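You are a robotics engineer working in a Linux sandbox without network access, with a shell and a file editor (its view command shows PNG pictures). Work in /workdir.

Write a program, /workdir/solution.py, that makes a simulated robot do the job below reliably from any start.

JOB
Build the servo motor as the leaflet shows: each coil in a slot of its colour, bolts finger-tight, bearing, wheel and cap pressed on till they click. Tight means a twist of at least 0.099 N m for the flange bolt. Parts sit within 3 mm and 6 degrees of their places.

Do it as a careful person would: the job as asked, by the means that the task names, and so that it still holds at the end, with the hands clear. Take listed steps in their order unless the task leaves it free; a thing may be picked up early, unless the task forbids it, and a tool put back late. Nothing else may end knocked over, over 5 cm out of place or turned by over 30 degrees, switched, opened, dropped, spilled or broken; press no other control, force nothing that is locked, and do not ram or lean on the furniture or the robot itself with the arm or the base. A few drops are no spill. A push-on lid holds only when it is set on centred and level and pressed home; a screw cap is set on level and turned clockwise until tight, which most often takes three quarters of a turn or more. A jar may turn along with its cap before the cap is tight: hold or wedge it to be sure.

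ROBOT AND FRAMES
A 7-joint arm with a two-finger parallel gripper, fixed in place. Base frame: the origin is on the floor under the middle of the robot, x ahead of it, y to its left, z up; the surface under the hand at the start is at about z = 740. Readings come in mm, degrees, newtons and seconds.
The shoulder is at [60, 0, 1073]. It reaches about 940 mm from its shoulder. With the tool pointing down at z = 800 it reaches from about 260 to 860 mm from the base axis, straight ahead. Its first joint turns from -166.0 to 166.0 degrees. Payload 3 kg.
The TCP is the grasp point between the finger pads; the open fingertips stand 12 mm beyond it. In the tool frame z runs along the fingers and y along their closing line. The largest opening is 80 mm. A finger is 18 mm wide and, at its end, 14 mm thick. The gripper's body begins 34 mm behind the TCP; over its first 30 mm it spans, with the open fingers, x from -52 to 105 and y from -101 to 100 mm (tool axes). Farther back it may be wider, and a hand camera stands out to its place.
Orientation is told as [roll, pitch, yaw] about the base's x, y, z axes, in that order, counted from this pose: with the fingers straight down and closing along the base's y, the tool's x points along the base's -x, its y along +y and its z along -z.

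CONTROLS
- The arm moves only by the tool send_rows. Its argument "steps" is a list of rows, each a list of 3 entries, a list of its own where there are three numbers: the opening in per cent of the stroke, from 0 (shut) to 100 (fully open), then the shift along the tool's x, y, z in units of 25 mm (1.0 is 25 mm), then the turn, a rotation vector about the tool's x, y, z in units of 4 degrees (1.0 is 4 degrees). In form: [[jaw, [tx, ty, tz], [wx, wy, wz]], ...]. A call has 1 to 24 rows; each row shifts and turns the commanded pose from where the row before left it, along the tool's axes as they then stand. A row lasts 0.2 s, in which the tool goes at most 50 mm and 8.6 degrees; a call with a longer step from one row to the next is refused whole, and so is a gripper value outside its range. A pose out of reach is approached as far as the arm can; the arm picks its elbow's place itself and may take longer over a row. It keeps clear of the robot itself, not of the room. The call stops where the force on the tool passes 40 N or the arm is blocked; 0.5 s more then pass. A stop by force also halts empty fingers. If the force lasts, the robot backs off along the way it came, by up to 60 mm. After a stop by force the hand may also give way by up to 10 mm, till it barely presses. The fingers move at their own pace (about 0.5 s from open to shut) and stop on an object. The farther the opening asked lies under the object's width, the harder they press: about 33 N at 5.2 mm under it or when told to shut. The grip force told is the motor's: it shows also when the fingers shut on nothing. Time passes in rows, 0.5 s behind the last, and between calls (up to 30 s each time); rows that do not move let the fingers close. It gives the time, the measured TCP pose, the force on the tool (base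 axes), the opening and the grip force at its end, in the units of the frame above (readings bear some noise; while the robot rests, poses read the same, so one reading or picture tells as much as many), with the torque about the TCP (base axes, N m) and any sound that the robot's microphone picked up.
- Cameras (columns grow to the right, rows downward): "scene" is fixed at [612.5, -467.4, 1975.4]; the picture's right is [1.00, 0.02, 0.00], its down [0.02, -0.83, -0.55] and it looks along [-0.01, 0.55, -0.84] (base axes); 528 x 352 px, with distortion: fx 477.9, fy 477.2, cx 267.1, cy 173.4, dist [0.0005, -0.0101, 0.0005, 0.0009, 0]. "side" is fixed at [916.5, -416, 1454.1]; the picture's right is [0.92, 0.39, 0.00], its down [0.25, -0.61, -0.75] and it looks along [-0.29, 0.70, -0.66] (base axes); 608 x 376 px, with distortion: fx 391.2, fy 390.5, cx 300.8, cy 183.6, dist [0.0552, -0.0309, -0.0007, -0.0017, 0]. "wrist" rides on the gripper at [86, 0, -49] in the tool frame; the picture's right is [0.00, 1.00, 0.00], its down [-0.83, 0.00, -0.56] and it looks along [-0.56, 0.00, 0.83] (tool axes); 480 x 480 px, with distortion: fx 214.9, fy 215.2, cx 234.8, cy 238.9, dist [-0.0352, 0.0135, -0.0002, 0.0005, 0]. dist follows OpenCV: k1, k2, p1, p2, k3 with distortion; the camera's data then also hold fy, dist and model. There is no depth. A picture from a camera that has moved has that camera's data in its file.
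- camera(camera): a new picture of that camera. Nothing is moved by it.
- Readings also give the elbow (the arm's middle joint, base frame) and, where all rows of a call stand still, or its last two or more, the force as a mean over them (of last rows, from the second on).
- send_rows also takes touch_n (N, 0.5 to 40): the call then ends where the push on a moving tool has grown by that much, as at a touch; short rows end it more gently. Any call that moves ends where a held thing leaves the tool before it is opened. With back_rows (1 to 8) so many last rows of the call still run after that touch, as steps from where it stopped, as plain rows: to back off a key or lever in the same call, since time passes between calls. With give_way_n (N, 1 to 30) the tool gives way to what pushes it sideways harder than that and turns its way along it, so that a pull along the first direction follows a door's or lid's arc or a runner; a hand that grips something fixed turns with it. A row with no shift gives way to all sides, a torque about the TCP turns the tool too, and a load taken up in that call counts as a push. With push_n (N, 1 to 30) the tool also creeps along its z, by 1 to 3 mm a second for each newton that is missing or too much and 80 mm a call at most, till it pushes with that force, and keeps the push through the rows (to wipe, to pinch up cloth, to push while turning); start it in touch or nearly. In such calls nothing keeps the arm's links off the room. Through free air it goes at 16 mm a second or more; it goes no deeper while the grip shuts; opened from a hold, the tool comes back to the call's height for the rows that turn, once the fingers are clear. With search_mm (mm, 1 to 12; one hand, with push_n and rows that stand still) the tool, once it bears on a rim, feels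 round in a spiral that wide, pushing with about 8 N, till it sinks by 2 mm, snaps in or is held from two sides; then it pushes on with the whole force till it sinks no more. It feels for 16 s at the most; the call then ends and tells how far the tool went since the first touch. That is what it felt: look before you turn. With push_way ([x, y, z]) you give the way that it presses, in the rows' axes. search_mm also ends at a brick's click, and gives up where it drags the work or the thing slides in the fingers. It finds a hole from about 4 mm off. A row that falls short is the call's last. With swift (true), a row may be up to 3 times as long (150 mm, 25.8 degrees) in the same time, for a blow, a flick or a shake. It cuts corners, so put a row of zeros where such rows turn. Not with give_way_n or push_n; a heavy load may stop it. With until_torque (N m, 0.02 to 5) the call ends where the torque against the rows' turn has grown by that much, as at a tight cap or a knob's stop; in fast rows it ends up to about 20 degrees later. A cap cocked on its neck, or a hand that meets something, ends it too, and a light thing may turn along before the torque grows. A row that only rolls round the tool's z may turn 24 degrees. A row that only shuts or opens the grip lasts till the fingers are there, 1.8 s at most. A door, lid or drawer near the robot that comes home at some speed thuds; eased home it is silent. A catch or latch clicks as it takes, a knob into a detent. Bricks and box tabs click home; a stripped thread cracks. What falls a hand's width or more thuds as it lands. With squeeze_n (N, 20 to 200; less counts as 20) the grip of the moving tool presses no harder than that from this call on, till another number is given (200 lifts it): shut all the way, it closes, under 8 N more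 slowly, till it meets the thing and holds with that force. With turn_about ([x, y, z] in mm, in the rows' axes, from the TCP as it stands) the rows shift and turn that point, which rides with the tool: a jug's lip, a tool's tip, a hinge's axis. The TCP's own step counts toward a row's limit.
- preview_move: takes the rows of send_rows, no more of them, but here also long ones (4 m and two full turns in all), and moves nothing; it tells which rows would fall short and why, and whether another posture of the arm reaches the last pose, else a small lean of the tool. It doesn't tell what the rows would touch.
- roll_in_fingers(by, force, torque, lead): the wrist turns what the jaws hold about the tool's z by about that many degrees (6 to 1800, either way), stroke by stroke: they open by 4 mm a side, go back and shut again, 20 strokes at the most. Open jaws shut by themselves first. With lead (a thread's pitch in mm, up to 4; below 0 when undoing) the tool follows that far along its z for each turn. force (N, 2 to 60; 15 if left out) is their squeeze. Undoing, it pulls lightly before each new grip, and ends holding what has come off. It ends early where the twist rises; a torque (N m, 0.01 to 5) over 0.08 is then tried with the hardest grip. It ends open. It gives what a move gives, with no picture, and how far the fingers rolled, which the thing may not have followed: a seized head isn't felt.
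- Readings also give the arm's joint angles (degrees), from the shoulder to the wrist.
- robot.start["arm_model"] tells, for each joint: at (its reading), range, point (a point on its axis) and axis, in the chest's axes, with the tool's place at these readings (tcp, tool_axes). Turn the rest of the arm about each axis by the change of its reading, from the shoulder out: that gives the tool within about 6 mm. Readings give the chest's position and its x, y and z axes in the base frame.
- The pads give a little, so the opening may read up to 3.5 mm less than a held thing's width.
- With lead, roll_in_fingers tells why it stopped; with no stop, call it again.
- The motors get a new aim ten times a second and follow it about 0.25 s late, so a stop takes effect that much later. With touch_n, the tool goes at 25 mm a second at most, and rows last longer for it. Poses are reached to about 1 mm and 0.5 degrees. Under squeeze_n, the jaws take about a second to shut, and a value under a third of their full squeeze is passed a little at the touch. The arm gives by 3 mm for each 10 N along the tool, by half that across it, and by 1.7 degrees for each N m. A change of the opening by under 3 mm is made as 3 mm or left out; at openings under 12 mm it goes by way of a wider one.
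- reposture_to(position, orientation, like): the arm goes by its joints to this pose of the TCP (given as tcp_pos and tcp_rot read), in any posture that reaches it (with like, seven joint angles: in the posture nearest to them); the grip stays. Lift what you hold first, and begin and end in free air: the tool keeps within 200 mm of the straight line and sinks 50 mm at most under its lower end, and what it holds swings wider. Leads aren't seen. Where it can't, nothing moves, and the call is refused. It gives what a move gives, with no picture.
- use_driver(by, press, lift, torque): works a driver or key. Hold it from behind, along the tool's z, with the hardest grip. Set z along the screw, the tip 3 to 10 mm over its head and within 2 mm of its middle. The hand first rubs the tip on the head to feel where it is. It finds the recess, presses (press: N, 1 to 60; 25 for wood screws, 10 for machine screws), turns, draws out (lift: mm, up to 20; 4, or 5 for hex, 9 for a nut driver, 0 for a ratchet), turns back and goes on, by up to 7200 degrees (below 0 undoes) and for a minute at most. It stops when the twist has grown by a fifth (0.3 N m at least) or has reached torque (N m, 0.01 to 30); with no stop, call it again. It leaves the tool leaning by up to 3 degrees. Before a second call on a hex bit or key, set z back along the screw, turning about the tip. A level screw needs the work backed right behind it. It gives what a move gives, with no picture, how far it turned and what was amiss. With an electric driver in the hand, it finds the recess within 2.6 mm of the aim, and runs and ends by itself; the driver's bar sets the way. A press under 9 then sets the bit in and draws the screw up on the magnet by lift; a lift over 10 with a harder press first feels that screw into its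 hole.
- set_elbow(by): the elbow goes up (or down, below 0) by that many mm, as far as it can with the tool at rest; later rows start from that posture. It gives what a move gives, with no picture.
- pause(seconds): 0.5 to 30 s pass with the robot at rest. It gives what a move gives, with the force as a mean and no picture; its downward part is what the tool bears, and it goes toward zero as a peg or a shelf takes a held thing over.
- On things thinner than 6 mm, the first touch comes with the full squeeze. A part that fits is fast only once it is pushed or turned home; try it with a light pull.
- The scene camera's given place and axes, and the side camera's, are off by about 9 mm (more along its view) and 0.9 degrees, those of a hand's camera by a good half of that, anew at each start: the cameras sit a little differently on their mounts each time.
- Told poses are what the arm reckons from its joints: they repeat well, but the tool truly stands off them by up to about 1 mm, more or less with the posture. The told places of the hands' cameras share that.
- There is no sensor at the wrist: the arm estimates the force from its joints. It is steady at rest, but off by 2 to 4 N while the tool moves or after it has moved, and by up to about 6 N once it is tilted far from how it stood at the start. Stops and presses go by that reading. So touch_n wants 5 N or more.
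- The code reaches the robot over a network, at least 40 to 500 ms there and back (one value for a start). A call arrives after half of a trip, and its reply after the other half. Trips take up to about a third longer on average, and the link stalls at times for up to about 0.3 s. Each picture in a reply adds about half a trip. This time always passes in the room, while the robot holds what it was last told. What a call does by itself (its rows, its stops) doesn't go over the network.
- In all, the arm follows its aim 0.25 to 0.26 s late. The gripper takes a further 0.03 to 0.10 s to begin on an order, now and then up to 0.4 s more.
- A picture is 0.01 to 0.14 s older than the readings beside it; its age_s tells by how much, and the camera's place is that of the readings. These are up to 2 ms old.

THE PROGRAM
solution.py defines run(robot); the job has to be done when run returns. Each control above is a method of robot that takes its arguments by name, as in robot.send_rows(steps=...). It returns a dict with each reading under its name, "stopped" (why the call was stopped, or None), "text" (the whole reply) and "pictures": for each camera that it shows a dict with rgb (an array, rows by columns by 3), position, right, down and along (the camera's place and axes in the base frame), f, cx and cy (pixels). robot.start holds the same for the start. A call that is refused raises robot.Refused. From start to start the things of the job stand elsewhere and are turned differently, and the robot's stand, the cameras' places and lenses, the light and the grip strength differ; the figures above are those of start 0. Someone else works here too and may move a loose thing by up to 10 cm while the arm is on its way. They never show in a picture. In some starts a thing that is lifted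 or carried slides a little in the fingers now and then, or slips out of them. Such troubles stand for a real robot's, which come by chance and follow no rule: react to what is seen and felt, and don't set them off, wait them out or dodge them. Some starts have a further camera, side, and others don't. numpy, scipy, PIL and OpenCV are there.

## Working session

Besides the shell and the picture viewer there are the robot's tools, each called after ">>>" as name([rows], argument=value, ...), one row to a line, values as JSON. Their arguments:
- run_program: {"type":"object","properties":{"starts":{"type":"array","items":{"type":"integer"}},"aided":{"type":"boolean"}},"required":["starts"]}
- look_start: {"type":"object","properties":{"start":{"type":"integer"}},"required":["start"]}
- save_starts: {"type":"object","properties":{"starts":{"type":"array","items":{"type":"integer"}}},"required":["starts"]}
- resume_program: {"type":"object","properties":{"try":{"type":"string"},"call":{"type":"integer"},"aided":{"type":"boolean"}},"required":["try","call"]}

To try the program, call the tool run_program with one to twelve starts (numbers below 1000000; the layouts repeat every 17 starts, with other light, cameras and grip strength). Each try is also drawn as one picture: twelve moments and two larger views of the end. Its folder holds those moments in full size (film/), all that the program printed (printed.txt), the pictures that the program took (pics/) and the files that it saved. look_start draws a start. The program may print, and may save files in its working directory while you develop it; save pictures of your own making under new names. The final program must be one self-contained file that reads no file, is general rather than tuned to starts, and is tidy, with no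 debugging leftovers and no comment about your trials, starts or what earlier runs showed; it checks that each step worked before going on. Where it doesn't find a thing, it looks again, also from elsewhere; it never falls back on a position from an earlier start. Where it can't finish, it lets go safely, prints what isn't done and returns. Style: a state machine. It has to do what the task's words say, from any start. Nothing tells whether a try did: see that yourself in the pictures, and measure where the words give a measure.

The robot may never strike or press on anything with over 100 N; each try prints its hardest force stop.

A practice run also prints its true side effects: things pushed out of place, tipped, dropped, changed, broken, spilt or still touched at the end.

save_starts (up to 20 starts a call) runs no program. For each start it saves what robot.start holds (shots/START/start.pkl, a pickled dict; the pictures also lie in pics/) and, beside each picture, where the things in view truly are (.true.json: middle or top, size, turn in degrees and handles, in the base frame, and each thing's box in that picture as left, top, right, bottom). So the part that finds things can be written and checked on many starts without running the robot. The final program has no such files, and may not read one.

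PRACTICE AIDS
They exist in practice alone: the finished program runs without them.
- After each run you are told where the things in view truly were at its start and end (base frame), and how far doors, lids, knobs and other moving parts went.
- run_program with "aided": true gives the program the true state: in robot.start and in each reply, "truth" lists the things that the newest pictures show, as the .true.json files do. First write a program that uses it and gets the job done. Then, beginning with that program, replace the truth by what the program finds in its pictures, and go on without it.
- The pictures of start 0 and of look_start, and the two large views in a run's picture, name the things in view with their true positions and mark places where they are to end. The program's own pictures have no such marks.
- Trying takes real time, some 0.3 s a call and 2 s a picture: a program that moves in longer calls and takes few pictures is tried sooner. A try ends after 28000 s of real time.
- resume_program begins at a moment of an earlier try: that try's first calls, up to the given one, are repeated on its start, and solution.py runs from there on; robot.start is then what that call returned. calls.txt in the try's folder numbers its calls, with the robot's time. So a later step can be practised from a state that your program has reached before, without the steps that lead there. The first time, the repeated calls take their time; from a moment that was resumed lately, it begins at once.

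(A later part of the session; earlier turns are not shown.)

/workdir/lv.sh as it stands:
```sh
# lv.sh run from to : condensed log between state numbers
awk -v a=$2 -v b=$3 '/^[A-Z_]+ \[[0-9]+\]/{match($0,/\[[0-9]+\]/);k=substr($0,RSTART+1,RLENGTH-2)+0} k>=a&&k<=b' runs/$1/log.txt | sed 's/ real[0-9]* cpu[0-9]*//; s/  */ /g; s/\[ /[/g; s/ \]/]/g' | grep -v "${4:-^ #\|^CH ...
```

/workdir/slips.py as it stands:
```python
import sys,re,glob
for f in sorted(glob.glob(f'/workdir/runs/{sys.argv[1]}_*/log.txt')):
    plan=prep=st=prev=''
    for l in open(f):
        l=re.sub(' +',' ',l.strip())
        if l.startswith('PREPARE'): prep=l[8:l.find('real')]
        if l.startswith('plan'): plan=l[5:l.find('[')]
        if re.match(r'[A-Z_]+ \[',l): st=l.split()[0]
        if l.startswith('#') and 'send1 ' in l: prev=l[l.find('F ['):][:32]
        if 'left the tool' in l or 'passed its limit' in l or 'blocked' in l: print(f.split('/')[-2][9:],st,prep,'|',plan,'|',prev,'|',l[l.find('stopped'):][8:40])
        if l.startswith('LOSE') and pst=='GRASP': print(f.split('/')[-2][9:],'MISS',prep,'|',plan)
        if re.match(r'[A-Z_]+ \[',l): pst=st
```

```bash
cd /workdir && cat src/m_job.py
```

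```text
# ------------------------------------------------------------------------------------------------------------ the job

Step = namedtuple('Step', 'model level entry push clicks')
"""A part's foot is at 'level' over the bench when it is home, and clear of the motor at 'entry'."""
STEPS = ([Step(COILS[colour], 52, 116, 10, False) for colour in (RED, YELLOW, BLUE) for _ in range(3)]
         + [Step(RING, 108, 117, 8, False), Step(ROTOR, 16, 125, 10, False), Step(BEARING, 126, 160, 30, True),
            Step(REAR, 91.5, 160, 12, False)] + [Step(BOLT, 91, 133, 8, False)] * 4
         + [Step(WHEEL, 148, 161, 26, True), Step(CAP, 128.5, 160, 28, True)])
GUIDES = {BEARING: ROTOR, REAR: ROTOR, BOLT: REAR, WHEEL: REAR, CAP: REAR}
"""What a part is lined up with, where that is not the housing."""
SLOT_RADIUS, MOTOR_LEVELS = 37.7, (126, 108, 48)
BOLT_TORQUES, BOLT_LEAD, BOLT_HOME = (0.2, 0.2, 0.2, 0.2, 0.14, 0.14), 1.25, 82.5
PATIENCE, AWKWARD = 24, 21.0
SET_DOWN = {BOLT: [[(1, 0, 0.08), (-1, 0, 0.08)]], ROTOR: [[X, -X]], CAP: [[Z], [X, -X]],
            **{coil: [[Z], [X, (0.33, 1, 0), (0.33, -1, 0)], [(-0.3, 1, 0), (-0.3, -1, 0)], [-X]]
               for coil in COILS.values()}}
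"""Which directions of a part are best brought to point up when it is put down, and which will do after that."""
Target = namedtuple('Target', 'goals extras entry push home')
"""Poses to bring a part to, their costs, the level that it is lowered from, the push, and whether it is home there."""


class Trouble(Exception):
    """A move has not gone as planned."""


class Job:
    """The state machine. Each state is a method that gives the next one."""

    def __init__(self, robot):
        self.start, self.arm, self.planner = robot.start, Arm(robot), Planner(Kinematics(robot.start))
        self.bench = Bench(self.planner.kinematics.shoulder * [1, 1, 0] + TABLE * Z)
        self.steps, self.slots, self.loose_bolts = list(STEPS), [], []
        self.part = self.hold = self.plan = self.target = self.clue = self.stroke = None
        self.views, self.sight, self.seated = [], np.zeros(3), False
        self.attempts = self.rounds = self.mishaps = self.sweeps = 0
        self.failures, self.misses = Counter(), Counter()

    def run(self):
        """Goes from state to state. After a failed move, or pictures that nothing can be made of, it recovers."""
        state = self.survey
        while state:
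            try:
                state = state()
            except (Trouble, self.arm.robot.Refused, ValueError, IndexError):
                self.mishaps += 1
                state = self.recover if self.mishaps < 4 * PATIENCE else self.report

    # Moving and looking

    def others(self):
        return self.bench.things(self.part)

    def obstacles(self):
        return self.bench.things() if self.hold is None else self.others()

    def watch_load(self):
        if self.hold is not None:
            self.part.pose = self.arm.pose @ self.hold
            if self.arm.opening <= self.plan.grip.width - 5:
                raise Trouble

    def travel(self, stop):
        arm = self.arm
        load = np.zeros((0, 3)) if self.hold is None else carry(self.hold, self.part.model.shell[::12])
        for _ in range(4):
            postures, poses = self.planner.route(arm.joints, arm.pose, stop, arm.opening, load, self.obstacles())
            arm.follow(poses[1:])
            self.watch_load()
            if 'force' in arm.stopped:
                raise Trouble
            move, spin = difference(poses, arm.pose)
            planned = postures[np.argmin(length(move) + 6 * length(spin))]
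            if abs(arm.joints - planned).max() > (25 if arm.is_at(stop.pose, 8) else 8):
                self.change_posture(planned)
            if arm.is_at(stop.pose, 8):
                return
        self.planner.dead_ends.append(stop.joints)
        raise Trouble

    def change_posture(self, joints):
        """Brings the arm into another posture by small steps; high up, where that swings the hand about."""
        arm, forward = self.arm, self.planner.kinematics.forward
        swing = length(forward(np.linspace(arm.joints, joints, 9))[0][:, :3, 3] - arm.pose[:3, 3]).max()
        if swing > 45 and arm.pose[2, 3] < TABLE + 280:
            joints = self.planner.raised(joints, TABLE + 300 - arm.pose[2, 3])
            arm.move(shift(forward(joints[None])[0][0, :3, 3] - arm.pose[:3, 3]) @ arm.pose)
        here = arm.pose
        for like in np.linspace(arm.joints, joints, int(abs(arm.joints - joints).max() / 33) + 2)[1:]:
            arm.reposture(here, like)
            self.watch_load()
            if 'force' in arm.stopped:
                raise Trouble

    def beside(self, stop, tool):
        """The stop at another pose of the tool, near a known one."""
        return stop._replace(pose=tool, joints=self.planner.kinematics.solve(tool[None], stop.joints, False)[0][0])

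    def look_at(self, points, things, distance, count=1, eyes=()):
        """New views of the points from different sides."""
        views = []
        for _ in range(count):
            stop = self.planner.viewpoint(points, self.bench.things(), things, self.arm.joints, distance,
                                          [*eyes, *(view.eye for view in views)])
            if stop:
                self.arm.jaw = 100.0
                self.travel(stop)
                views.append(self.arm.look())
        return views

    def look_at_thing(self, thing, count=1, eyes=()):
        points = carry(thing.pose, thing.model.shell[::len(thing.model.shell) // 30])
        return self.look_at(points, self.bench.things(thing), 125 + thing.model.radius, count, eyes)

    def look_around(self, place):
        points = place * [1, 1, 0] + 100 * heading(spread(0, 360, 30)) + (TABLE + 10) * Z
        return self.look_at(points, self.bench.things(), 260, 4)

    def look_at_motor(self, count):
        housing = self.bench.the(HOUSING)
        return self.look_at(carry(housing.pose, 56 * heading(spread(0, 360, 20)) + 96 * Z), [housing], 200, count)

    def look_for(self, model, clue, widely=False):
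        """Looks for missing parts around a clue, all over the bench, or both; and for those of a model on the motor."""
        bench, motor, widely = self.bench, self.bench.the(HOUSING).pose[:3, 3], widely or clue is None
        clue = None if clue is None else clue * [1, 1, 0] + TABLE * Z
        views = ([] if clue is None else self.look_around(clue)) + (self.sweep() if widely else [])
        bench.take_stock(views, self.wanted(), None if widely else clue)
        views = []
        for level in MOTOR_LEVELS * int(widely or length(clue - motor) < 130):
            if self.missing(model):
                views = views or self.look_at_motor(4)
                bench.find(bench.stack(views, motor + level * Z), views, model, 1)
        if widely and self.missing(model):
            bench.mistakes.clear()

    def arc(self):
        """The bearings between which the bench lies, as the fixed camera shows it and as far as it has been traced."""
        scene, angles = View(self.start['pictures']['scene']), np.arange(-70, 111, 5.0)
        places = self.bench.base + heading(angles)[:, None] * np.arange(300, 900, 20.0)[:, None]
        mat = sample(classify(scene.rgb), scene.project(places)[0])[..., MAT] > 40
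        if self.bench.outline:
            mat |= self.bench.margin(places.reshape(-1, 3)).reshape(mat.shape) > 20
        return angles[mat.mean(1) > 0.25][[0, -1]]

    def sweep(self):
        """Views of the whole bench: outward in one arc, and straight down in a wider one."""
        low, high = self.arc() + (0, 9, -9)[self.sweeps % 3]
        self.sweeps += 1
        inner = turn(Z, spread(low, high, 28)[::-1]) @ shift(390, 0, 275) @ DOWN
        outer = turn(Z, spread(low, high, 19)) @ shift(690, 0, 300) @ pose(np.c_[-Y, -X, -Z]) @ inverse(CAMERA_MOUNT)
        poses, views = shift(self.bench.base) @ np.concatenate([inner, outer]), []
        self.arm.jaw = 100.0
        for tool, cost, joints in zip(poses, *self.planner.appraise(poses, 80, self.bench.things(), 10.0, False)):
            if np.isfinite(cost):
                with contextlib.suppress(Trouble):
                    self.travel(Stop(tool, joints, 80, cost))
                views.append(self.arm.look())
        return views

    def measure_in_hand(self, view):
        """Finds how the part sits in the fingers, about as expected or slid, and tells how well the view shows that."""
        model, axes, others, expected = self.part.model, self.arm.pose[:3, :3], self.others(), self.arm.pose @ self.hold
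        steady, slid = Thing(model, expected), Thing(model, expected)
        fit(steady, [view], others, (1, 0.3, 1, 1, 1.5, 1), axes=axes)
        doubt = ((4, 0.4, 4, 1, 3, 1) if model is BOLT else (6, 2.5, 6, 5, 12, 3) if model in COILS.values()
                 else (6, 0.4, 6, 1.5, 12, 1.5))
        grope(slid, [view], others, doubt, axes, rounds=7)
        fit(slid, [view], others, doubt, axes=axes, prior=aligned(model, expected, slid.pose))
        steady.score, slid.score = (rate(trial, [view], others) or 0 for trial in (steady, slid))
        odds = 1.1 + 0.025 * length(slid.middle - steady.middle)
        best = slid if slid.score > odds * steady.score + 0.05 else steady
        self.part.pose = aligned(model, best.pose, expected)
        self.hold = inverse(self.arm.pose) @ self.part.pose
        return best.score

    # Where parts go

    def seats(self):
        """The free places in the motor for the part of this step."""
        step, housing = self.steps[0], self.bench.the(HOUSING).pose
        if step.model is BOLT:
            holes = self.bench.the(REAR).pose @ shift(LUG_PLACES)
            seats = shift(holes[:, :3, 3] * [1, 1, 0] + (TABLE + step.level) * Z)
        elif step.model in COILS.values():
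            angles = np.array([angle for angle, colour in self.slots if COILS[colour] is step.model], float)
            seats = housing @ turn(Z, angles) @ shift(SLOT_RADIUS, 0, step.level)
        else:
            seats = housing[None] @ shift(step.level * Z)
        taken = [thing.pose[:2, 3] for thing in self.bench.fitted if thing.model is step.model]
        return np.array([seat for seat in seats if all(length(seat[:2, 3] - place) > 12 for place in taken)])

    def home(self):
        """Where the hand takes the part of this step. A bolt is let go when it is well into its hole."""
        step = self.steps[0]
        short = np.array([17.0, 21, 24, 27]) if step.model is BOLT else np.zeros(1)
        goals = (self.seats()[:, None] @ turns_of(step.model)).reshape(-1, 4, 4)
        return Target((shift(short[:, None] * Z)[:, None] @ goals).reshape(-1, 4, 4),
                      np.repeat(0.25 * (short - short[0]), len(goals)), TABLE + step.entry, step.push, True)

    def resting_places(self):
        """Where the part may be put down to be gripped anew, the most useful first; the more often, the more by lot."""
        model, stand = self.part.model, self.bench.the(STAND)
        spots = shift(self.bench.free_spots(self.part))[:, None] @ turn(Z, np.arange(0, 360, 30))
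        if model is ROTOR and stand and (self.part.tilt > 8 or self.hold is not None):
            yield Target(stand.pose @ shift(6 * Z) @ turns_of(model), 0, TABLE + 43, 8, False)
        for group in SET_DOWN.get(model, [[Z]]):
            goals = (spots[:, :, None] @ np.array([resting(model, up) for up in group])).reshape(-1, 4, 4)
            outward = (goals[:, :3, 2] * unit((goals[:, :3, 3] - self.bench.base) * [1, 1, 0])).sum(1)
            whim = self.planner.lots.uniform(0, 8 * max(self.planner.uses.total() - 1, 0), len(goals))
            yield Target(goals, 8 * (outward - outward.min()) + whim - whim.min(), None, 0, False)

    # States

    def survey(self):
        """Looks over the bench and finds the motor, and what stands tall around it."""
        if self.sweeps == 3:
            return self.finish
        arc, self.views = self.arc(), self.sweep()
        self.arm.mount = Calibration(self.views).mount
        self.bench.find_fixtures(self.views)
        self.bench.take_stock(self.views, Counter([ROTOR]))
        return self.study if self.bench.the(HOUSING) and abs(self.arc() - arc).max() < 25 else self.survey

    def study(self):
        """Looks at the motor from all round, learns from it how the camera sits, and finds its slots and the parts."""
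        bench, housing = self.bench, self.bench.the(HOUSING)
        close = self.look_at_motor(5)
        views = self.views + close
        calibration = Calibration(views)
        bench.find_fixtures(views)
        housing = bench.the(HOUSING)
        if housing is None or len(close) < 3:
            return self.survey
        housing.pose = shift(housing.pose[:3, 3]) @ turn(Z, bearing_of(housing.pose[:3, 0]))
        grope(housing, close, bench.things(housing), (4, 4, 2, 0.01, 0.01, 3), rounds=7)
        fit(housing, close, bench.things(housing), (4, 4, 2, 0.01, 0.01, 3))
        calibration.anchor(housing, close, bench.things(housing))
        self.arm.mount = calibration.mount
        for thing in bench.things(housing):
            fit(thing, best_views(thing, views, bench.things(thing)), bench.things(thing), (3, 3, 0.01, 0.01, 0.01, 2))
        self.slots = read_slots(housing, close, bench.things(housing))
        bench.take_stock(views, self.wanted())
        return self.choose

    def wanted(self):
        return Counter(step.model for step in self.steps)

    def missing(self, model):
        return self.wanted()[model] > sum(thing.model is model for thing in self.bench.loose)

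    def is_shaded(self, bolt):
        """Whether a bolt that is hard to get at is best moved now, before the motor has grown in the arm's way."""
        bench, others = self.bench, self.bench.things(bolt)
        staying = [thing for thing in others if thing in bench.fixed or thing.model in (BOLT, WHEEL, CAP)]
        bolt = Thing(BOLT, bench.rested(bolt, bolt.middle + Z))
        later = self.planner.effort(bolt, [Thing(MOTOR, bench.the(HOUSING).pose), *staying])
        return later > 0.7 * AWKWARD and self.planner.effort(bolt, others) <= later + 2

    def choose(self):
        """Takes up the next step of the leaflet, with the handiest of its parts."""
        self.part = self.hold = None
        self.attempts, self.rounds = self.attempts + 1, self.rounds + 1
        if self.attempts > PATIENCE or self.rounds > 8 * PATIENCE:
            return self.finish
        if self.loose_bolts and not self.wanted()[BOLT]:
            return self.tighten
        if not self.steps:
            return self.finish
        model, loose = self.steps[0].model, self.bench.loose
        early = model is RING and self.attempts < PATIENCE / 3
        parts = [thing for thing in loose
                 if early and thing.model is BOLT and not self.failures[thing] and self.is_shaded(thing)]
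        parts = parts or [thing for thing in loose if thing.model is model]
< truncated lines 276-307 >
...to clear its way."""
        part, others, wanted = self.part, self.others(), self.part.model is self.steps[0].model
        unsure = part.model is BOLT and self.bench.leans(part) and self.attempts < PATIENCE / 3
        self.plan = None
        for target in [self.home()] * int(wanted and not unsure) + list(self.resting_places()):
            plan = self.planner.plan(part, *target[:2], others, target.home)
            if plan and (not self.plan or plan.cost - plan.place.cost + 8 < self.plan.cost - self.plan.place.cost):
                self.plan, self.target = plan, target
            if plan and (not target.home or plan.pick.cost < 0.7 * AWKWARD):
                break
        effort = self.plan and max(self.plan.pick.cost + 6 * self.misses[part.model], self.plan.grip.cost - 5)
        if (not self.plan or (effort > AWKWARD and self.attempts % 3)) and part.middle[2] < TABLE + 29.5:
            self.stroke = self.planner.rake(part, self.bench, -20 if self.failures[part] and not self.plan else 10)
            if self.stroke:
                return self.rake
        if self.plan:
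            return self.approach
        self.failures[part] += 1
        neighbours = [thing for thing in self.bench.loose if thing.model is not part.model
                      and length(thing.middle - part.middle) < thing.model.radius + 100]
        if self.failures[part] % 3 == 0:
            return self.dismiss
        if wanted and neighbours and self.failures[part] > 1:
            self.part = min(neighbours, key=lambda it: length(it.middle - part.middle) + 99 * self.failures[it])
            return self.inspect
        return self.choose

    def rake(self):
        """Draws a part that is hemmed in into the open with the shut fingers."""
        arm, (stop, way) = self.arm, self.stroke
        arm.open_to(0)
        self.travel(self.beside(stop, stop.pose @ shift(0, 0, -STAND_OFF)))
        if arm.creep(stop.pose) or arm.is_at(stop.pose, 2.5):
            arm.follow(line(arm.pose, shift(way) @ stop.pose, 5.0), touch_n=14.0)
            arm.move(shift(-3 * unit(way)) @ arm.pose)
        arm.move(arm.pose @ shift(0, 0, -STAND_OFF), 15.0)
        return self.lose

    def approach(self):
        """Brings the open hand before the part, and makes sure that the part is still there."""
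        part, pick, expected = self.part, self.plan.pick, self.part.pose
        self.arm.jaw = max(pick.opening, 50) / 0.8
        self.travel(self.beside(pick, pick.pose @ shift(0, 0, -STAND_OFF)))
        view = self.arm.look()
        self.views.append(view)
        self.bench.confirm(part, self.views)
        score = rate(part, [view], self.others())
        if score is not None and score < 0.6 * PLAUSIBLE:
            return self.lose
        tool = aligned(part.model, part.pose, expected) @ inverse(expected) @ pick.pose
        move, spin = difference(pick.pose, tool)
        if max(length(move), length(spin) / 2) > 3:
            return self.prepare if len(self.views) < 5 else self.choose
        self.plan = self.plan._replace(pick=pick._replace(pose=tool))
        return self.grasp

    def grasp(self):
        """Closes in on the part, shuts the fingers on it and lifts it."""
        arm, part, pick, grip = self.arm, self.part, self.plan.pick, self.plan.grip
        arm.open_to(pick.opening)
        arm.clicked = self.seated = False
        self.planner.uses[round(grip.width)] += 1
        if any(arm.creep(pick.pose) or arm.is_at(pick.pose, 2.5) for _ in range(2)):
            arm.open_to(0)
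        if abs(arm.opening - grip.width) > 4.7:
            self.misses[part.model] += 1
            empty = arm.opening < 2
            arm.open_to(pick.opening)
            arm.move(pick.pose @ shift(0, 0, -STAND_OFF), 15.0)
            return self.dismiss if empty else self.lose
        self.plan = self.plan._replace(grip=grip._replace(width=max(grip.width, arm.opening)))
        self.hold = squared(aligned(part.model, inverse(arm.pose) @ part.pose, inverse(grip.pose)), grip)
        self.watch_load()
        aside = self.planner.way_out(arm.pose, arm.opening, part, self.others())
        if aside.any():
            arm.creep(shift(aside + 4 * Z) @ arm.pose)
        arm.move(shift(60 * Z) @ arm.pose, 15.0)
        self.watch_load()
        return self.carry if self.measure_in_hand(arm.look()) > 0.6 * PLAUSIBLE else self.put_back

    def aim(self):
        """Chooses the best goal for the part as it now sits in the fingers, and tells whether there is one."""
        grip = self.plan.grip._replace(pose=inverse(self.hold))
        goal, place = self.planner.places(grip, *self.target[:2], self.others(), self.arm.joints)
        if np.isfinite(place.cost):
            self.plan = self.plan._replace(goal=goal, place=place)
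        return np.isfinite(place.cost)

    def above(self, height):
        """The tool's pose that holds the part so much higher than where it is to be lowered from."""
        rise = self.target.entry - self.plan.goal[2, 3] if self.target.entry else 12
        return shift((height + rise) * Z) @ self.plan.place.pose

    def carry(self):
        """Takes the part to just over its goal, and checks there how it sits in the fingers."""
        for looks in range(4):
            if not self.aim() and self.target.home:
                return self.put_back
            if looks and self.arm.is_at(self.above(22), 5):
                break
            self.travel(self.beside(self.plan.place, self.above(22)))
            view = self.arm.look()
            self.measure_in_hand(view)
            self.sight = self.sighting(view)
        return self.insert

    def sighting(self, view):
        """How far from where it was reckoned the hand's camera now sees that which takes the part."""
        guide = self.bench.the(GUIDES.get(self.part.model, HOUSING))
        if not self.target.home or guide is None:
            return np.zeros(3)
        seen = Thing(guide.model, guide.pose)
        fit(seen, [view], self.bench.things(guide), (0.5, 0.5, 0.3, 0.01, 0.01, 0.1))
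        return (seen.middle - guide.middle) * [1, 1, 0]

    def put_back(self):
        """Finds a place to put the part down, as it cannot go on with this grip; if need be, the one it came from."""
        self.failures[self.part] += 1
        for self.target in self.resting_places():
            if self.aim():
                return self.carry
        origin = self.plan.pick._replace(opening=self.plan.grip.width + 6)
        self.plan = self.plan._replace(goal=origin.pose @ self.hold, place=origin)
        self.target = Target(self.plan.goal[None], 0, None, 0, False)
        return self.carry

    def insert(self):
        """Lowers the part by feel, and presses it home."""
        arm, target, model = self.arm, self.target, self.part.model
        entry, place = shift(self.sight) @ self.above(0), shift(self.sight) @ self.plan.place.pose
        if target.home and model in (BEARING, REAR):
            tip = carry(self.bench.the(ROTOR).pose, ROTOR.height * Z[None])[0]
            entry = shift((tip - self.plan.goal[:3, 3]) * [1, 1, 0]) @ entry
        arm.move(shift(6 * Z) @ entry, 15.0)
        arm.move(entry)
        rest, tries = arm.force, self.failures[self.part]
        clicks, within = target.home and self.steps[0].clicks, 4.0 if model is BOLT else 2.0

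        def short():
            self.watch_load()
            return arm.pose[2, 3] - place[2, 3]

        arm.creep(shift((-2.5 if target.push else -8) * Z) @ place, 7.0)
        if clicks:
            arm.press(target.push, (3, 5)[tries % 2] if short() > 4 and (tries or model is WHEEL) else None)
        for search in (None, 3, 5):
            if target.push and not clicks and short() > within - 0.6:
                arm.press(target.push, search)
        self.seated = (short() < within and length((arm.pose - place)[:2, 3]) < 7) or (clicks and arm.clicked)
        arm.unload(rest)
        if self.seated or not target.push:
            return self.release
        self.failures[self.part] += 1
        arm.move(shift((entry[2, 3] + 22 - arm.pose[2, 3]) * Z) @ arm.pose, 12.0)
        self.watch_load()
        return self.carry if self.failures[self.part] % 4 and target.home else self.put_back

    def release(self):
        """Lets go of the part and draws back."""
        arm = self.arm
        self.watch_load()
        arm.open_to(self.plan.place.opening)
        self.hold = None
        if self.part.model is BOLT:
            arm.open_to(24)
        arm.move(arm.pose @ shift(0, 0, -25), 10.0)
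        arm.jaw = max(arm.jaw, 70.0)
        arm.move(arm.pose @ shift(0, 0, 25 - STAND_OFF))
        return self.check if self.target.home else self.choose

    def check(self):
        """Makes sure that the part sits in its place: it is seen there, or it was felt there and is nowhere else."""
        part, others, clicks = self.part, self.others(), self.steps[0].clicks
        seat = min(self.seats(), key=lambda seat: length(seat[:3, 3] - part.pose[:3, 3]))
        seat, self.views = aligned(part.model, seat, part.pose), [self.arm.look()]
        part.pose = seat
        for more in (part.model in (ROTOR, BEARING, REAR, BOLT) or not self.seated, 2):
            self.views += self.look_at_thing(part, more, [view.eye for view in self.views])
            part.pose, doubt = seat, (1, 1, 1, 1.5, 1.5, 1.5)
            grope(part, self.views, others, doubt)
            fit(part, self.views, others, doubt, prior=aligned(part.model, seat, part.pose))
            move, spin = difference(aligned(part.model, seat, part.pose), part.pose)
            part.score = rate(part, self.views, others) or 0
            seen = part.score > 1.3 * PLAUSIBLE and length(move) < 4 and length(spin) < 6
            if seen:
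                break
        if not seen or part.model not in (ROTOR, REAR):
            part.pose = seat
        if not seen and not (clicks and self.arm.clicked):
            self.bench.loose.remove(part)
            self.bench.fitted.append(part)
            try:
                self.look_for(part.model, part.middle)
            finally:
                self.bench.fitted.remove(part)
            if not self.seated or not self.missing(part.model):
                return self.choose
            self.bench.loose.append(part)
        return self.push_home if clicks and not self.arm.clicked else self.accept

    def push_home(self):
        """Presses with the fingertips on a part that has not clicked while it was held."""
        arm, part = self.arm, self.part
        grip = Grip(shift(0, 0, part.model.height + FINGERTIP) @ DOWN, 14, 0, True)
        _, stop = self.planner.places(grip, part.pose @ turns_of(part.model), 0, self.others(), arm.joints)
        arm.jaw = 15 / 0.8
        self.travel(self.beside(stop, shift(40 * Z) @ stop.pose))
        arm.creep(shift(-3 * Z) @ stop.pose)
        arm.press(30)
        if not arm.clicked:
            arm.move(shift(-2 * Z) @ arm.pose)
        home = arm.clicked or abs(arm.pose[2, 3] - stop.pose[2, 3]) < 2
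        arm.move(shift(55 * Z) @ arm.pose, 15.0)
        return self.accept if home else self.choose

    def accept(self):
        """Ticks off the step."""
        bench, part = self.bench, self.part
        bench.loose.remove(part)
        bench.fitted.append(part)
        if part.model in (BEARING, REAR):
            bench.the(ROTOR).pose = self.straightened(bench.the(ROTOR), self.views)
        self.loose_bolts += [part] * (part.model is BOLT)
        self.steps.pop(0)
        self.attempts = self.misses[part.model] = 0
        self.planner.uses.clear()
        return self.choose

    def straightened(self, rotor, views):
        """The pose of the rotor once something has been pressed onto it."""
        seen = Thing(ROTOR, rotor.pose)
        grope(seen, views, self.bench.things(rotor), (1, 1, 0.3, 1, 1, 0.1))
        fit(seen, views, self.bench.things(rotor), (1, 1, 0.3, 1, 1, 0.1))
        return seen.pose

    def tighten(self):
        """Turns a bolt in with the fingers till it is down and tight."""
        arm, bolt = self.arm, self.loose_bolts[0]
        goals = shift(bolt.pose[:3, 3]) @ turns_of(BOLT)
        _, stop = self.planner.places(HEAD_GRIP, goals, 0, self.bench.things(bolt), arm.joints)
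        arm.jaw = 26 / 0.8
        self.travel(self.beside(stop, shift(40 * Z) @ stop.pose))
        arm.creep(stop.pose)
        arm.open_to(0)
        there, tight, rolled = abs(arm.opening - HEAD_GRIP.width) < 5, False, 0.0
        thread = bolt.pose[2, 3] - TABLE - BOLT_HOME
        for torque in BOLT_TORQUES * int(there):
            rolled += arm.roll(1800, torque, BOLT_LEAD)
            depth = min(rolled / 360 * BOLT_LEAD, thread)
            tight = 'twist' in arm.stopped and (depth > thread - 3 or torque < BOLT_TORQUES[0])
            if tight:
                break
            arm.creep(pose(arm.pose[:3, :3], stop.pose[:3, 3] - depth * Z))
        arm.open_to(26)
        arm.move(shift(45 * Z) @ arm.pose, 15.0)
        self.loose_bolts.pop(0)
        if not there:
            self.bench.fitted.remove(bolt)
            self.steps.insert(0, next(step for step in STEPS if step.model is BOLT))
            return self.choose
        bolt.pose = shift(*bolt.pose[:2, 3], TABLE + BOLT_HOME)
        self.loose_bolts += [bolt] * (not tight)
        self.attempts = 0 if tight else self.attempts + 2
        return self.choose

    def recover(self):
        """Gets clear after a mishap. A part that is still held is put down, and any other is looked for again."""
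        arm, carried = self.arm, self.hold is not None
        held = carried and arm.opening > self.plan.grip.width - 5
        self.attempts += 1
        if held and self.attempts > PATIENCE:
            arm.creep(shift((TABLE - arm.pose[2, 3]) * Z) @ arm.pose)
            held = False
        if not held:
            self.hold = None
            arm.open_to(max(arm.opening + 12, 30))
        arm.move(shift(40 * Z) @ arm.pose, 15.0)
        if held:
            return self.put_back
        if not self.slots:
            return self.survey
        if carried and self.target.home and length((self.part.pose - self.plan.goal)[:2, 3]) < 12:
            return self.check
        if carried:
            back = (self.plan.pick.pose - self.part.pose)[:3, 3]
            self.part.pose = shift(min(length(back), 150) * unit(back)) @ self.part.pose
        return self.lose if self.part in self.bench.loose else self.choose

    def finish(self):
        """Takes the hand out of the way."""
        self.arm.move(shift(60 * Z) @ self.arm.pose)
        return self.report

    def report(self):
        """Tells what is left to do."""
        left = [f'{count} x {model.name}' for model, count in self.wanted().items()]
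        left += [f'tightening {len(self.loose_bolts)} x bolt'] * bool(self.loose_bolts)
        print('Not done: ' + ', '.join(left) if left else 'The motor is built.')


def run(robot):
    Job(robot).run()
```

```bash
cd /workdir && grep -n "^ACCEPT" runs/022_start144/log.txt | cut -c1-110; python3 slips.py 022 | head -30
```

```text
72:ACCEPT [11] red coil [428.7 296.6 822.5] yaw-145.0 tilt0.0 s0.42 real344 cpu104
107:ACCEPT [21] red coil [493.7 302.3 822.5] yaw-25.0 tilt0.0 s0.43 real387 cpu105
144:ACCEPT [31] red coil [456.3 355.7 822.5] yaw95.0 tilt0.0 s0.40 real447 cpu107
180:ACCEPT [41] yellow coil [449.8 281.8 822.5] yaw-105.0 tilt0.0 s0.67 real494 cpu109
215:ACCEPT [51] yellow coil [432.9 344.8 822.5] yaw135.0 tilt0.0 s0.45 real539 cpu110
257:ACCEPT [61] yellow coil [496.  327.9 822.5] yaw15.0 tilt0.0 s0.62 real655 cpu111
297:ACCEPT [71] blue coil [481.2 349.1 822.5] yaw55.0 tilt0.0 s0.65 real735 cpu112
366:ACCEPT [89] blue coil [475.5 284.  822.5] yaw-65.0 tilt0.0 s0.55 real820 cpu119
446:ACCEPT [108] blue coil [422.  321.5 822.5] yaw175.0 tilt0.0 s0.59 real938 cpu129
718:ACCEPT [163] busbar ring [459.6 318.2 854.8] yaw-75.0 tilt0.0 s0.58 real1502 cpu252
760:ACCEPT [173] rotor [459.6 317.9 826.1] yaw179.4 tilt0.6 s0.64 real1562 cpu253
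801:ACCEPT [183] bearing [459.6 318.2 870.8] yaw15.2 tilt0.0 s0.69 real1652 cpu255
878:ACCEPT [202] rear housing [459.7 318.1 858.1] yaw134.8 tilt0.7 s0.54 real1777 cpu263
922:ACCEPT [212] bolt [459.2 252.6 859.5] yaw-28.1 tilt0.0 s0.56 real1882 cpu269
964:ACCEPT [222] bolt [525.1 318.1 859.5] yaw-45.2 tilt0.0 s0.63 real1957 cpu277
1080:ACCEPT [248] bolt [459.7 384.  859.5] yaw-15.0 tilt0.0 s0.62 real2172 cpu309
1123:ACCEPT [258] bolt [393.7 318.5 859.5] yaw-74.7 tilt0.0 s0.62 real2252 cpu313
1208:ACCEPT [276] wheel [459.6 318.2 892.4] yaw30.0 tilt0.0 s0.49 real2959 cpu317
1246:ACCEPT [286] cap [459.6 318.2 885.8] yaw90.2 tilt0.0 s0.59 real3019 cpu319
142 GRASP [4] red coil [120. 572. 773.9] yaw-105.3 tilt0.1 s0.66  | home=True w21 grip0.0 pick0.5/0 open37 place2.3/0  | F [-0.6 -0.5 1.8] w 20.2 | in row 5: the held thing left th
142 GRASP [30] red coil [612.1 70.6 770.5] yaw-0.4 tilt0.1 s0.63  | home=True w21 grip0.0 pick0.5/0 open37 place2.3/0  | F [-0.4 -0.2 2.5] w 20.2 | in row 4: the held thing left th
142 GRASP [54] red coil [597.6 -9.4 770.5] yaw32.5 tilt0.1 s0.58  | home=True w21 grip0.0 pick0.5/0 open37 place2.3/0  | F [1.7 0.6 3.4] w 20.2 | in row 4: the held thing left th
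142 CARRY [126] yellow coil [184. 736.1 751.1] yaw145.6 tilt90.0 s0.68  | home=False w21 grip10.0 pick6.3/27 open40 place2.7/31  | F [ 0.8 -0.1 1.7] w 20.2 | in row 7: the held thing left th
142 CARRY [277] bolt [484.5 497.2 746.2] yaw-52.0 tilt85.5 s0.29  | home=False w57 grip9.4 pick2.7/10 open73 place0.6/10  | F [ 1.5 2.2 -0.8] w 56.2 | in row 3: the held thing left th
142 GRASP [322] wheel [260.3 226.6 744.4] yaw31.8 tilt0.1 s0.52  | home=True w28 grip0.4 pick3.4/10 open44 place1.1/10  | F [ 0.4 -0.2 3.1] w 26.6 | in row 4: the held thing left th
144 CARRY [92] blue coil [481.3 481.5 770.4] yaw-23.8 tilt0.1 s0.52  | home=True w21 grip0.0 pick1.6/0 open37 place2.5/0  | F [ 1.2 -0.7 0.2] w 20.2 | in row 3: the held thing left th
144 GRASP [111] bolt [403. 209.5 746.2] yaw83.5 tilt85.5 s0.41  | home=False w8 grip9.0 pick11.4/10 open18 place0.7/10  | F [ 1.5 -1.3 -0.5] w 6.2 | in row 4: the held thing left th
144 CARRY [147] busbar ring [645.4 -35.7 746.7] yaw35.6 tilt0.1 s0.56  | home=True w13.5 grip1.8 pick1.0/20 open30 place4.9/20  | F [ 1.8 -0.1 0.9] w 13.5 | in row 4: the held thing left th
144 CARRY [186] rear housing [750.8 127.9 766. ] yaw76.4 tilt0.2 s0.56  | home=True w44 grip0.0 pick0.6/0 open60 place0.9/0  | F [2.2 0.2 1.3] w 43.7 | in row 4: the held thing left th
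146 MISS [100] bolt [319.8 359. 746.2] yaw-80.9 tilt85.4 s0.37  | home=False w8 grip7.0 pick20.9/5 open45 place0.6/5 
146 MISS [107] bolt [321.9 357.8 746.2] yaw-93.9 tilt85.4 s0.35  | home=False w8 grip7.0 pick15.1/5 open36 place0.6/5 
146 MISS [144] busbar ring [563.9 238.4 746.8] yaw45.8 tilt0.0 s0.59  | home=True w13.5 grip1.8 pick1.0/20 open30 place4.9/20 
152 MISS [214] bolt [508.9 428.7 746.2] yaw-154.9 tilt85.4 s0.44  | home=False w57 grip9.4 pick18.8/10 open80 place1.5/10 
157 CARRY [126] bolt [ 767.7 -204.2 746.3] yaw-155.9 tilt85.4 s0.38  | home=False w8 grip11.0 pick9.9/10 open24 place3.2/10  | F [0. 0.4 1.3] w 6.3 | in row 14: the held thing left t
```

```bash
cd /workdir && sh lv.sh 022_start144 109 163 '^ #\|^CHOOSE\|^RELEASE\|^ACCEPT\|^INSERT\|^APPROACH\|^ goal' 150 | head -120
```

```text
INSPECT [110] bolt [404.5 210.8 745.9] yaw82.0 tilt85.4 s0.45
 pic 71 
 pic 72 
 confirm bolt [-1.4 -1.2 0.4] tilt85 0.41
PREPARE [111] bolt [403. 209.5 746.2] yaw83.5 tilt85.5 s0.41
 plan home=False w8 grip9.0 pick11.4/10 open18 place0.7/10 [52. 660.5 744.]
 pic 73 
 confirm bolt [0.1 -0. -0.] tilt85 0.41
GRASP [113] bolt [403.1 209.5 746.2] yaw83.9 tilt85.4 s0.41
 TROUBLE [' ~~~~~~~~~~~~~~~^^', ' File "solution.py", line 1657, in watch_load']
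RECOVER [114] bolt [402.7 209.1 797.] yaw84.9 tilt85.4 s0.41
LOSE [115] bolt [399.5 176.7 760.3] yaw84.9 tilt85.4 s0.41
SEARCH [116]
 pic 74 
 pic 75 
 pic 76 
 pic 77 
 confirm bearing [-0.3 0.5 -0.3] tilt0 0.58
 confirm bolt [-1.6 0.6 0.7] tilt86 0.34
 rear housing[751. 128. 766.]t0s0.60 cap[533. 150. 757.]t0s0.59 busbar ring[646. -36. 747.]t0s0.47 rotor[665. 328. 811.]t0s0.52 bearing[556. 67. 744.]
INSPECT [118] bolt [403.2 209.9 745.9] yaw80.5 tilt85.4 s0.35
 pic 78 
 pic 79 
 confirm bolt [0.7 0.5 -1.] tilt85 0.48
PREPARE [119] bolt [403.9 210.3 744.8] yaw44.1 tilt84.6 s0.48
 plan home=False w8 grip11.0 pick9.6/10 open24 place0.7/10 [52. 660.5 744.]
 pic 80 
 confirm bolt [-0.8 -0.2 1.3] tilt85 0.44
GRASP [121] bolt [403.1 210.2 746.1] yaw84.3 tilt85.4 s0.44
DISMISS [122] bolt [403.1 210.2 746.1] yaw84.3 tilt85.4 s0.44
LOSE [123] bolt [403.1 210.2 746.1] yaw84.3 tilt85.4 s0.44
SEARCH [124]
 pic 81 
 pic 82 
 pic 83 
 pic 84 
 pic 85 
 pic 86 
 pic 87 
 pic 88 
 pic 89 
 pic 90 
 pic 91 
 pic 92 
 pic 93 
 pic 94 
 pic 95 
 pic 96 
 confirm rear housing [0.3 0.2 0.1] tilt0 0.69
 confirm rotor [-0.3 -0.2 -0.1] tilt0 0.59
 rear housing[751. 128. 766.]t0s0.69 cap[533. 151. 757.]t0s0.59 busbar ring[646. -36. 747.]t0s0.47 rotor[665. 328. 810.]t0s0.59 bearing[556. 67. 745.]
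INSPECT [126] bolt [509.9 401.6 752.] yaw-18.7 tilt102.7 s0.42
 pic 97 
 pic 98 
 confirm bolt [-0.3 0.9 -0.2] tilt104 0.44
PREPARE [127] bolt [509.6 402.5 751.7] yaw-38.6 tilt103.9 s0.44
RAKE [128] bolt [509.6 402.5 751.7] yaw-38.6 tilt103.9 s0.44
LOSE [129] bolt [509.6 402.5 751.7] yaw-38.6 tilt103.9 s0.44
SEARCH [130]
 pic 99 
 pic 100 
 pic 101 
 pic 102 
 confirm cap [0.3 -0. -0.3] tilt0 0.64
 confirm rotor [-0.6 0.6 0.3] tilt0 0.53
 confirm bolt [-3. -3.6 -0.9] tilt84 0.3
 rear housing[751. 128. 766.]t0s0.69 cap[533. 151. 757.]t0s0.64 busbar ring[646. -36. 747.]t0s0.47 rotor[664. 329. 811.]t0s0.53 bearing[556. 67. 745.]
INSPECT [132] bolt [509.9 417. 745.9] yaw159.3 tilt85.4 s0.43
 pic 103 
 pic 104 
 confirm bolt [0.1 -0. 0.4] tilt85 0.32
PREPARE [133] bolt [510. 417. 746.3] yaw161.4 tilt85.4 s0.32
 plan home=False w8 grip6.4 pick31.6/30 open45 place2.8/30 [52. 660.5 744.]
RAKE [134] bolt [510. 417. 746.3] yaw161.4 tilt85.4 s0.32
LOSE [135] bolt [510. 417. 746.3] yaw161.4 tilt85.4 s0.32
SEARCH [136]
 pic 105 
 pic 106 
 pic 107 
 pic 108 
 confirm rotor [0.8 -1. -0.2] tilt0 0.6
 rear housing[751. 128. 766.]t0s0.69 cap[533. 151. 757.]t0s0.64 busbar ring[646. -36. 747.]t0s0.47 rotor[665. 328. 810.]t0s0.60 bearing[556. 67. 745.]
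INSPECT [138] bolt [495.1 448.2 745.] yaw171.2 tilt85.4 s0.51
 pic 109 
 pic 110 
 confirm bolt [-0.5 -0.8 1.2] tilt85 0.32
PREPARE [139] bolt [494.6 447.4 746.2] yaw173.2 tilt85.4 s0.32
 plan home=False w8 grip5.8 pick15.8/22 open36 place3.5/22 [-13.8 624.7 744.]
 pic 111 
 confirm bolt [-0.1 -0.5 0.] tilt85 0.33
GRASP [141] bolt [494.5 447. 746.2] yaw173.7 tilt85.4 s0.33
 pic 112 
 inhand [-6.9 0.3 -1.8] [0. 2.3 -0.1] s0.68 [494.5 475.1 808.1] tilt87.3
CARRY [142] bolt [494.5 475.1 808.1] yaw-158.0 tilt87.3 s0.33
 pic 113 
 inhand [0.8 0.1 -0.4] [-0.1 0.7 0.2] s0.57 [-27.4 600.9 780.9] tilt86.1
INSPECT [146] busbar ring [645.8 -36.2 746.8] yaw40.7 tilt0.0 s0.47
 pic 114 
 confirm busbar ring [-0.4 0.5 -0.1] tilt0 0.56
PREPARE [147] busbar ring [645.4 -35.7 746.7] yaw35.6 tilt0.1 s0.56
 plan home=True w13.5 grip1.8 pick1.0/20 open30 place4.9/20 [459.6 318.2 848.]
 pic 115 
 confirm busbar ring [0.1 0. -0.] tilt0 0.56
GRASP [149] busbar ring [645.4 -35.6 746.7] yaw30.6 tilt0.1 s0.56
 pic 116 
 inhand [1.1 -0.5 3.2] [1.2 -2.1 0.4] s0.46 [644. -37. 803.7] tilt2.5
CARRY [150] busbar ring [644. -37. 803.7] yaw35.6 tilt2.5 s0.56
 TROUBLE [' ~~~~~~~~~~~~~~~^^', ' File "solution.py", line 1657, in watch_load']
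RECOVER [151] busbar ring [604.4 120.9 845.1] yaw49.2 tilt2.6 s0.56
LOSE [152] busbar ring [625.4 -5.8 767.7] yaw49.2 tilt2.6 s0.56
SEARCH [153]
 pic 117 
 pic 118 
 pic 119 
 pic 120 
 rear housing[751. 128. 766.]t0s0.55 cap[528. 159. 757.]t0s0.60 rotor[665. 328. 810.]t0s0.60 bearing[556. 67. 745.]t0s0.28 wheel[330. 141. 744.]t0s0.5
INSPECT [155] busbar ring [557.3 95.7 753.2] yaw-93.4 tilt9.1 s0.54
 pic 121 
 pic 122 
 confirm busbar ring [-0.3 0.3 -0.3] tilt9 0.55
```

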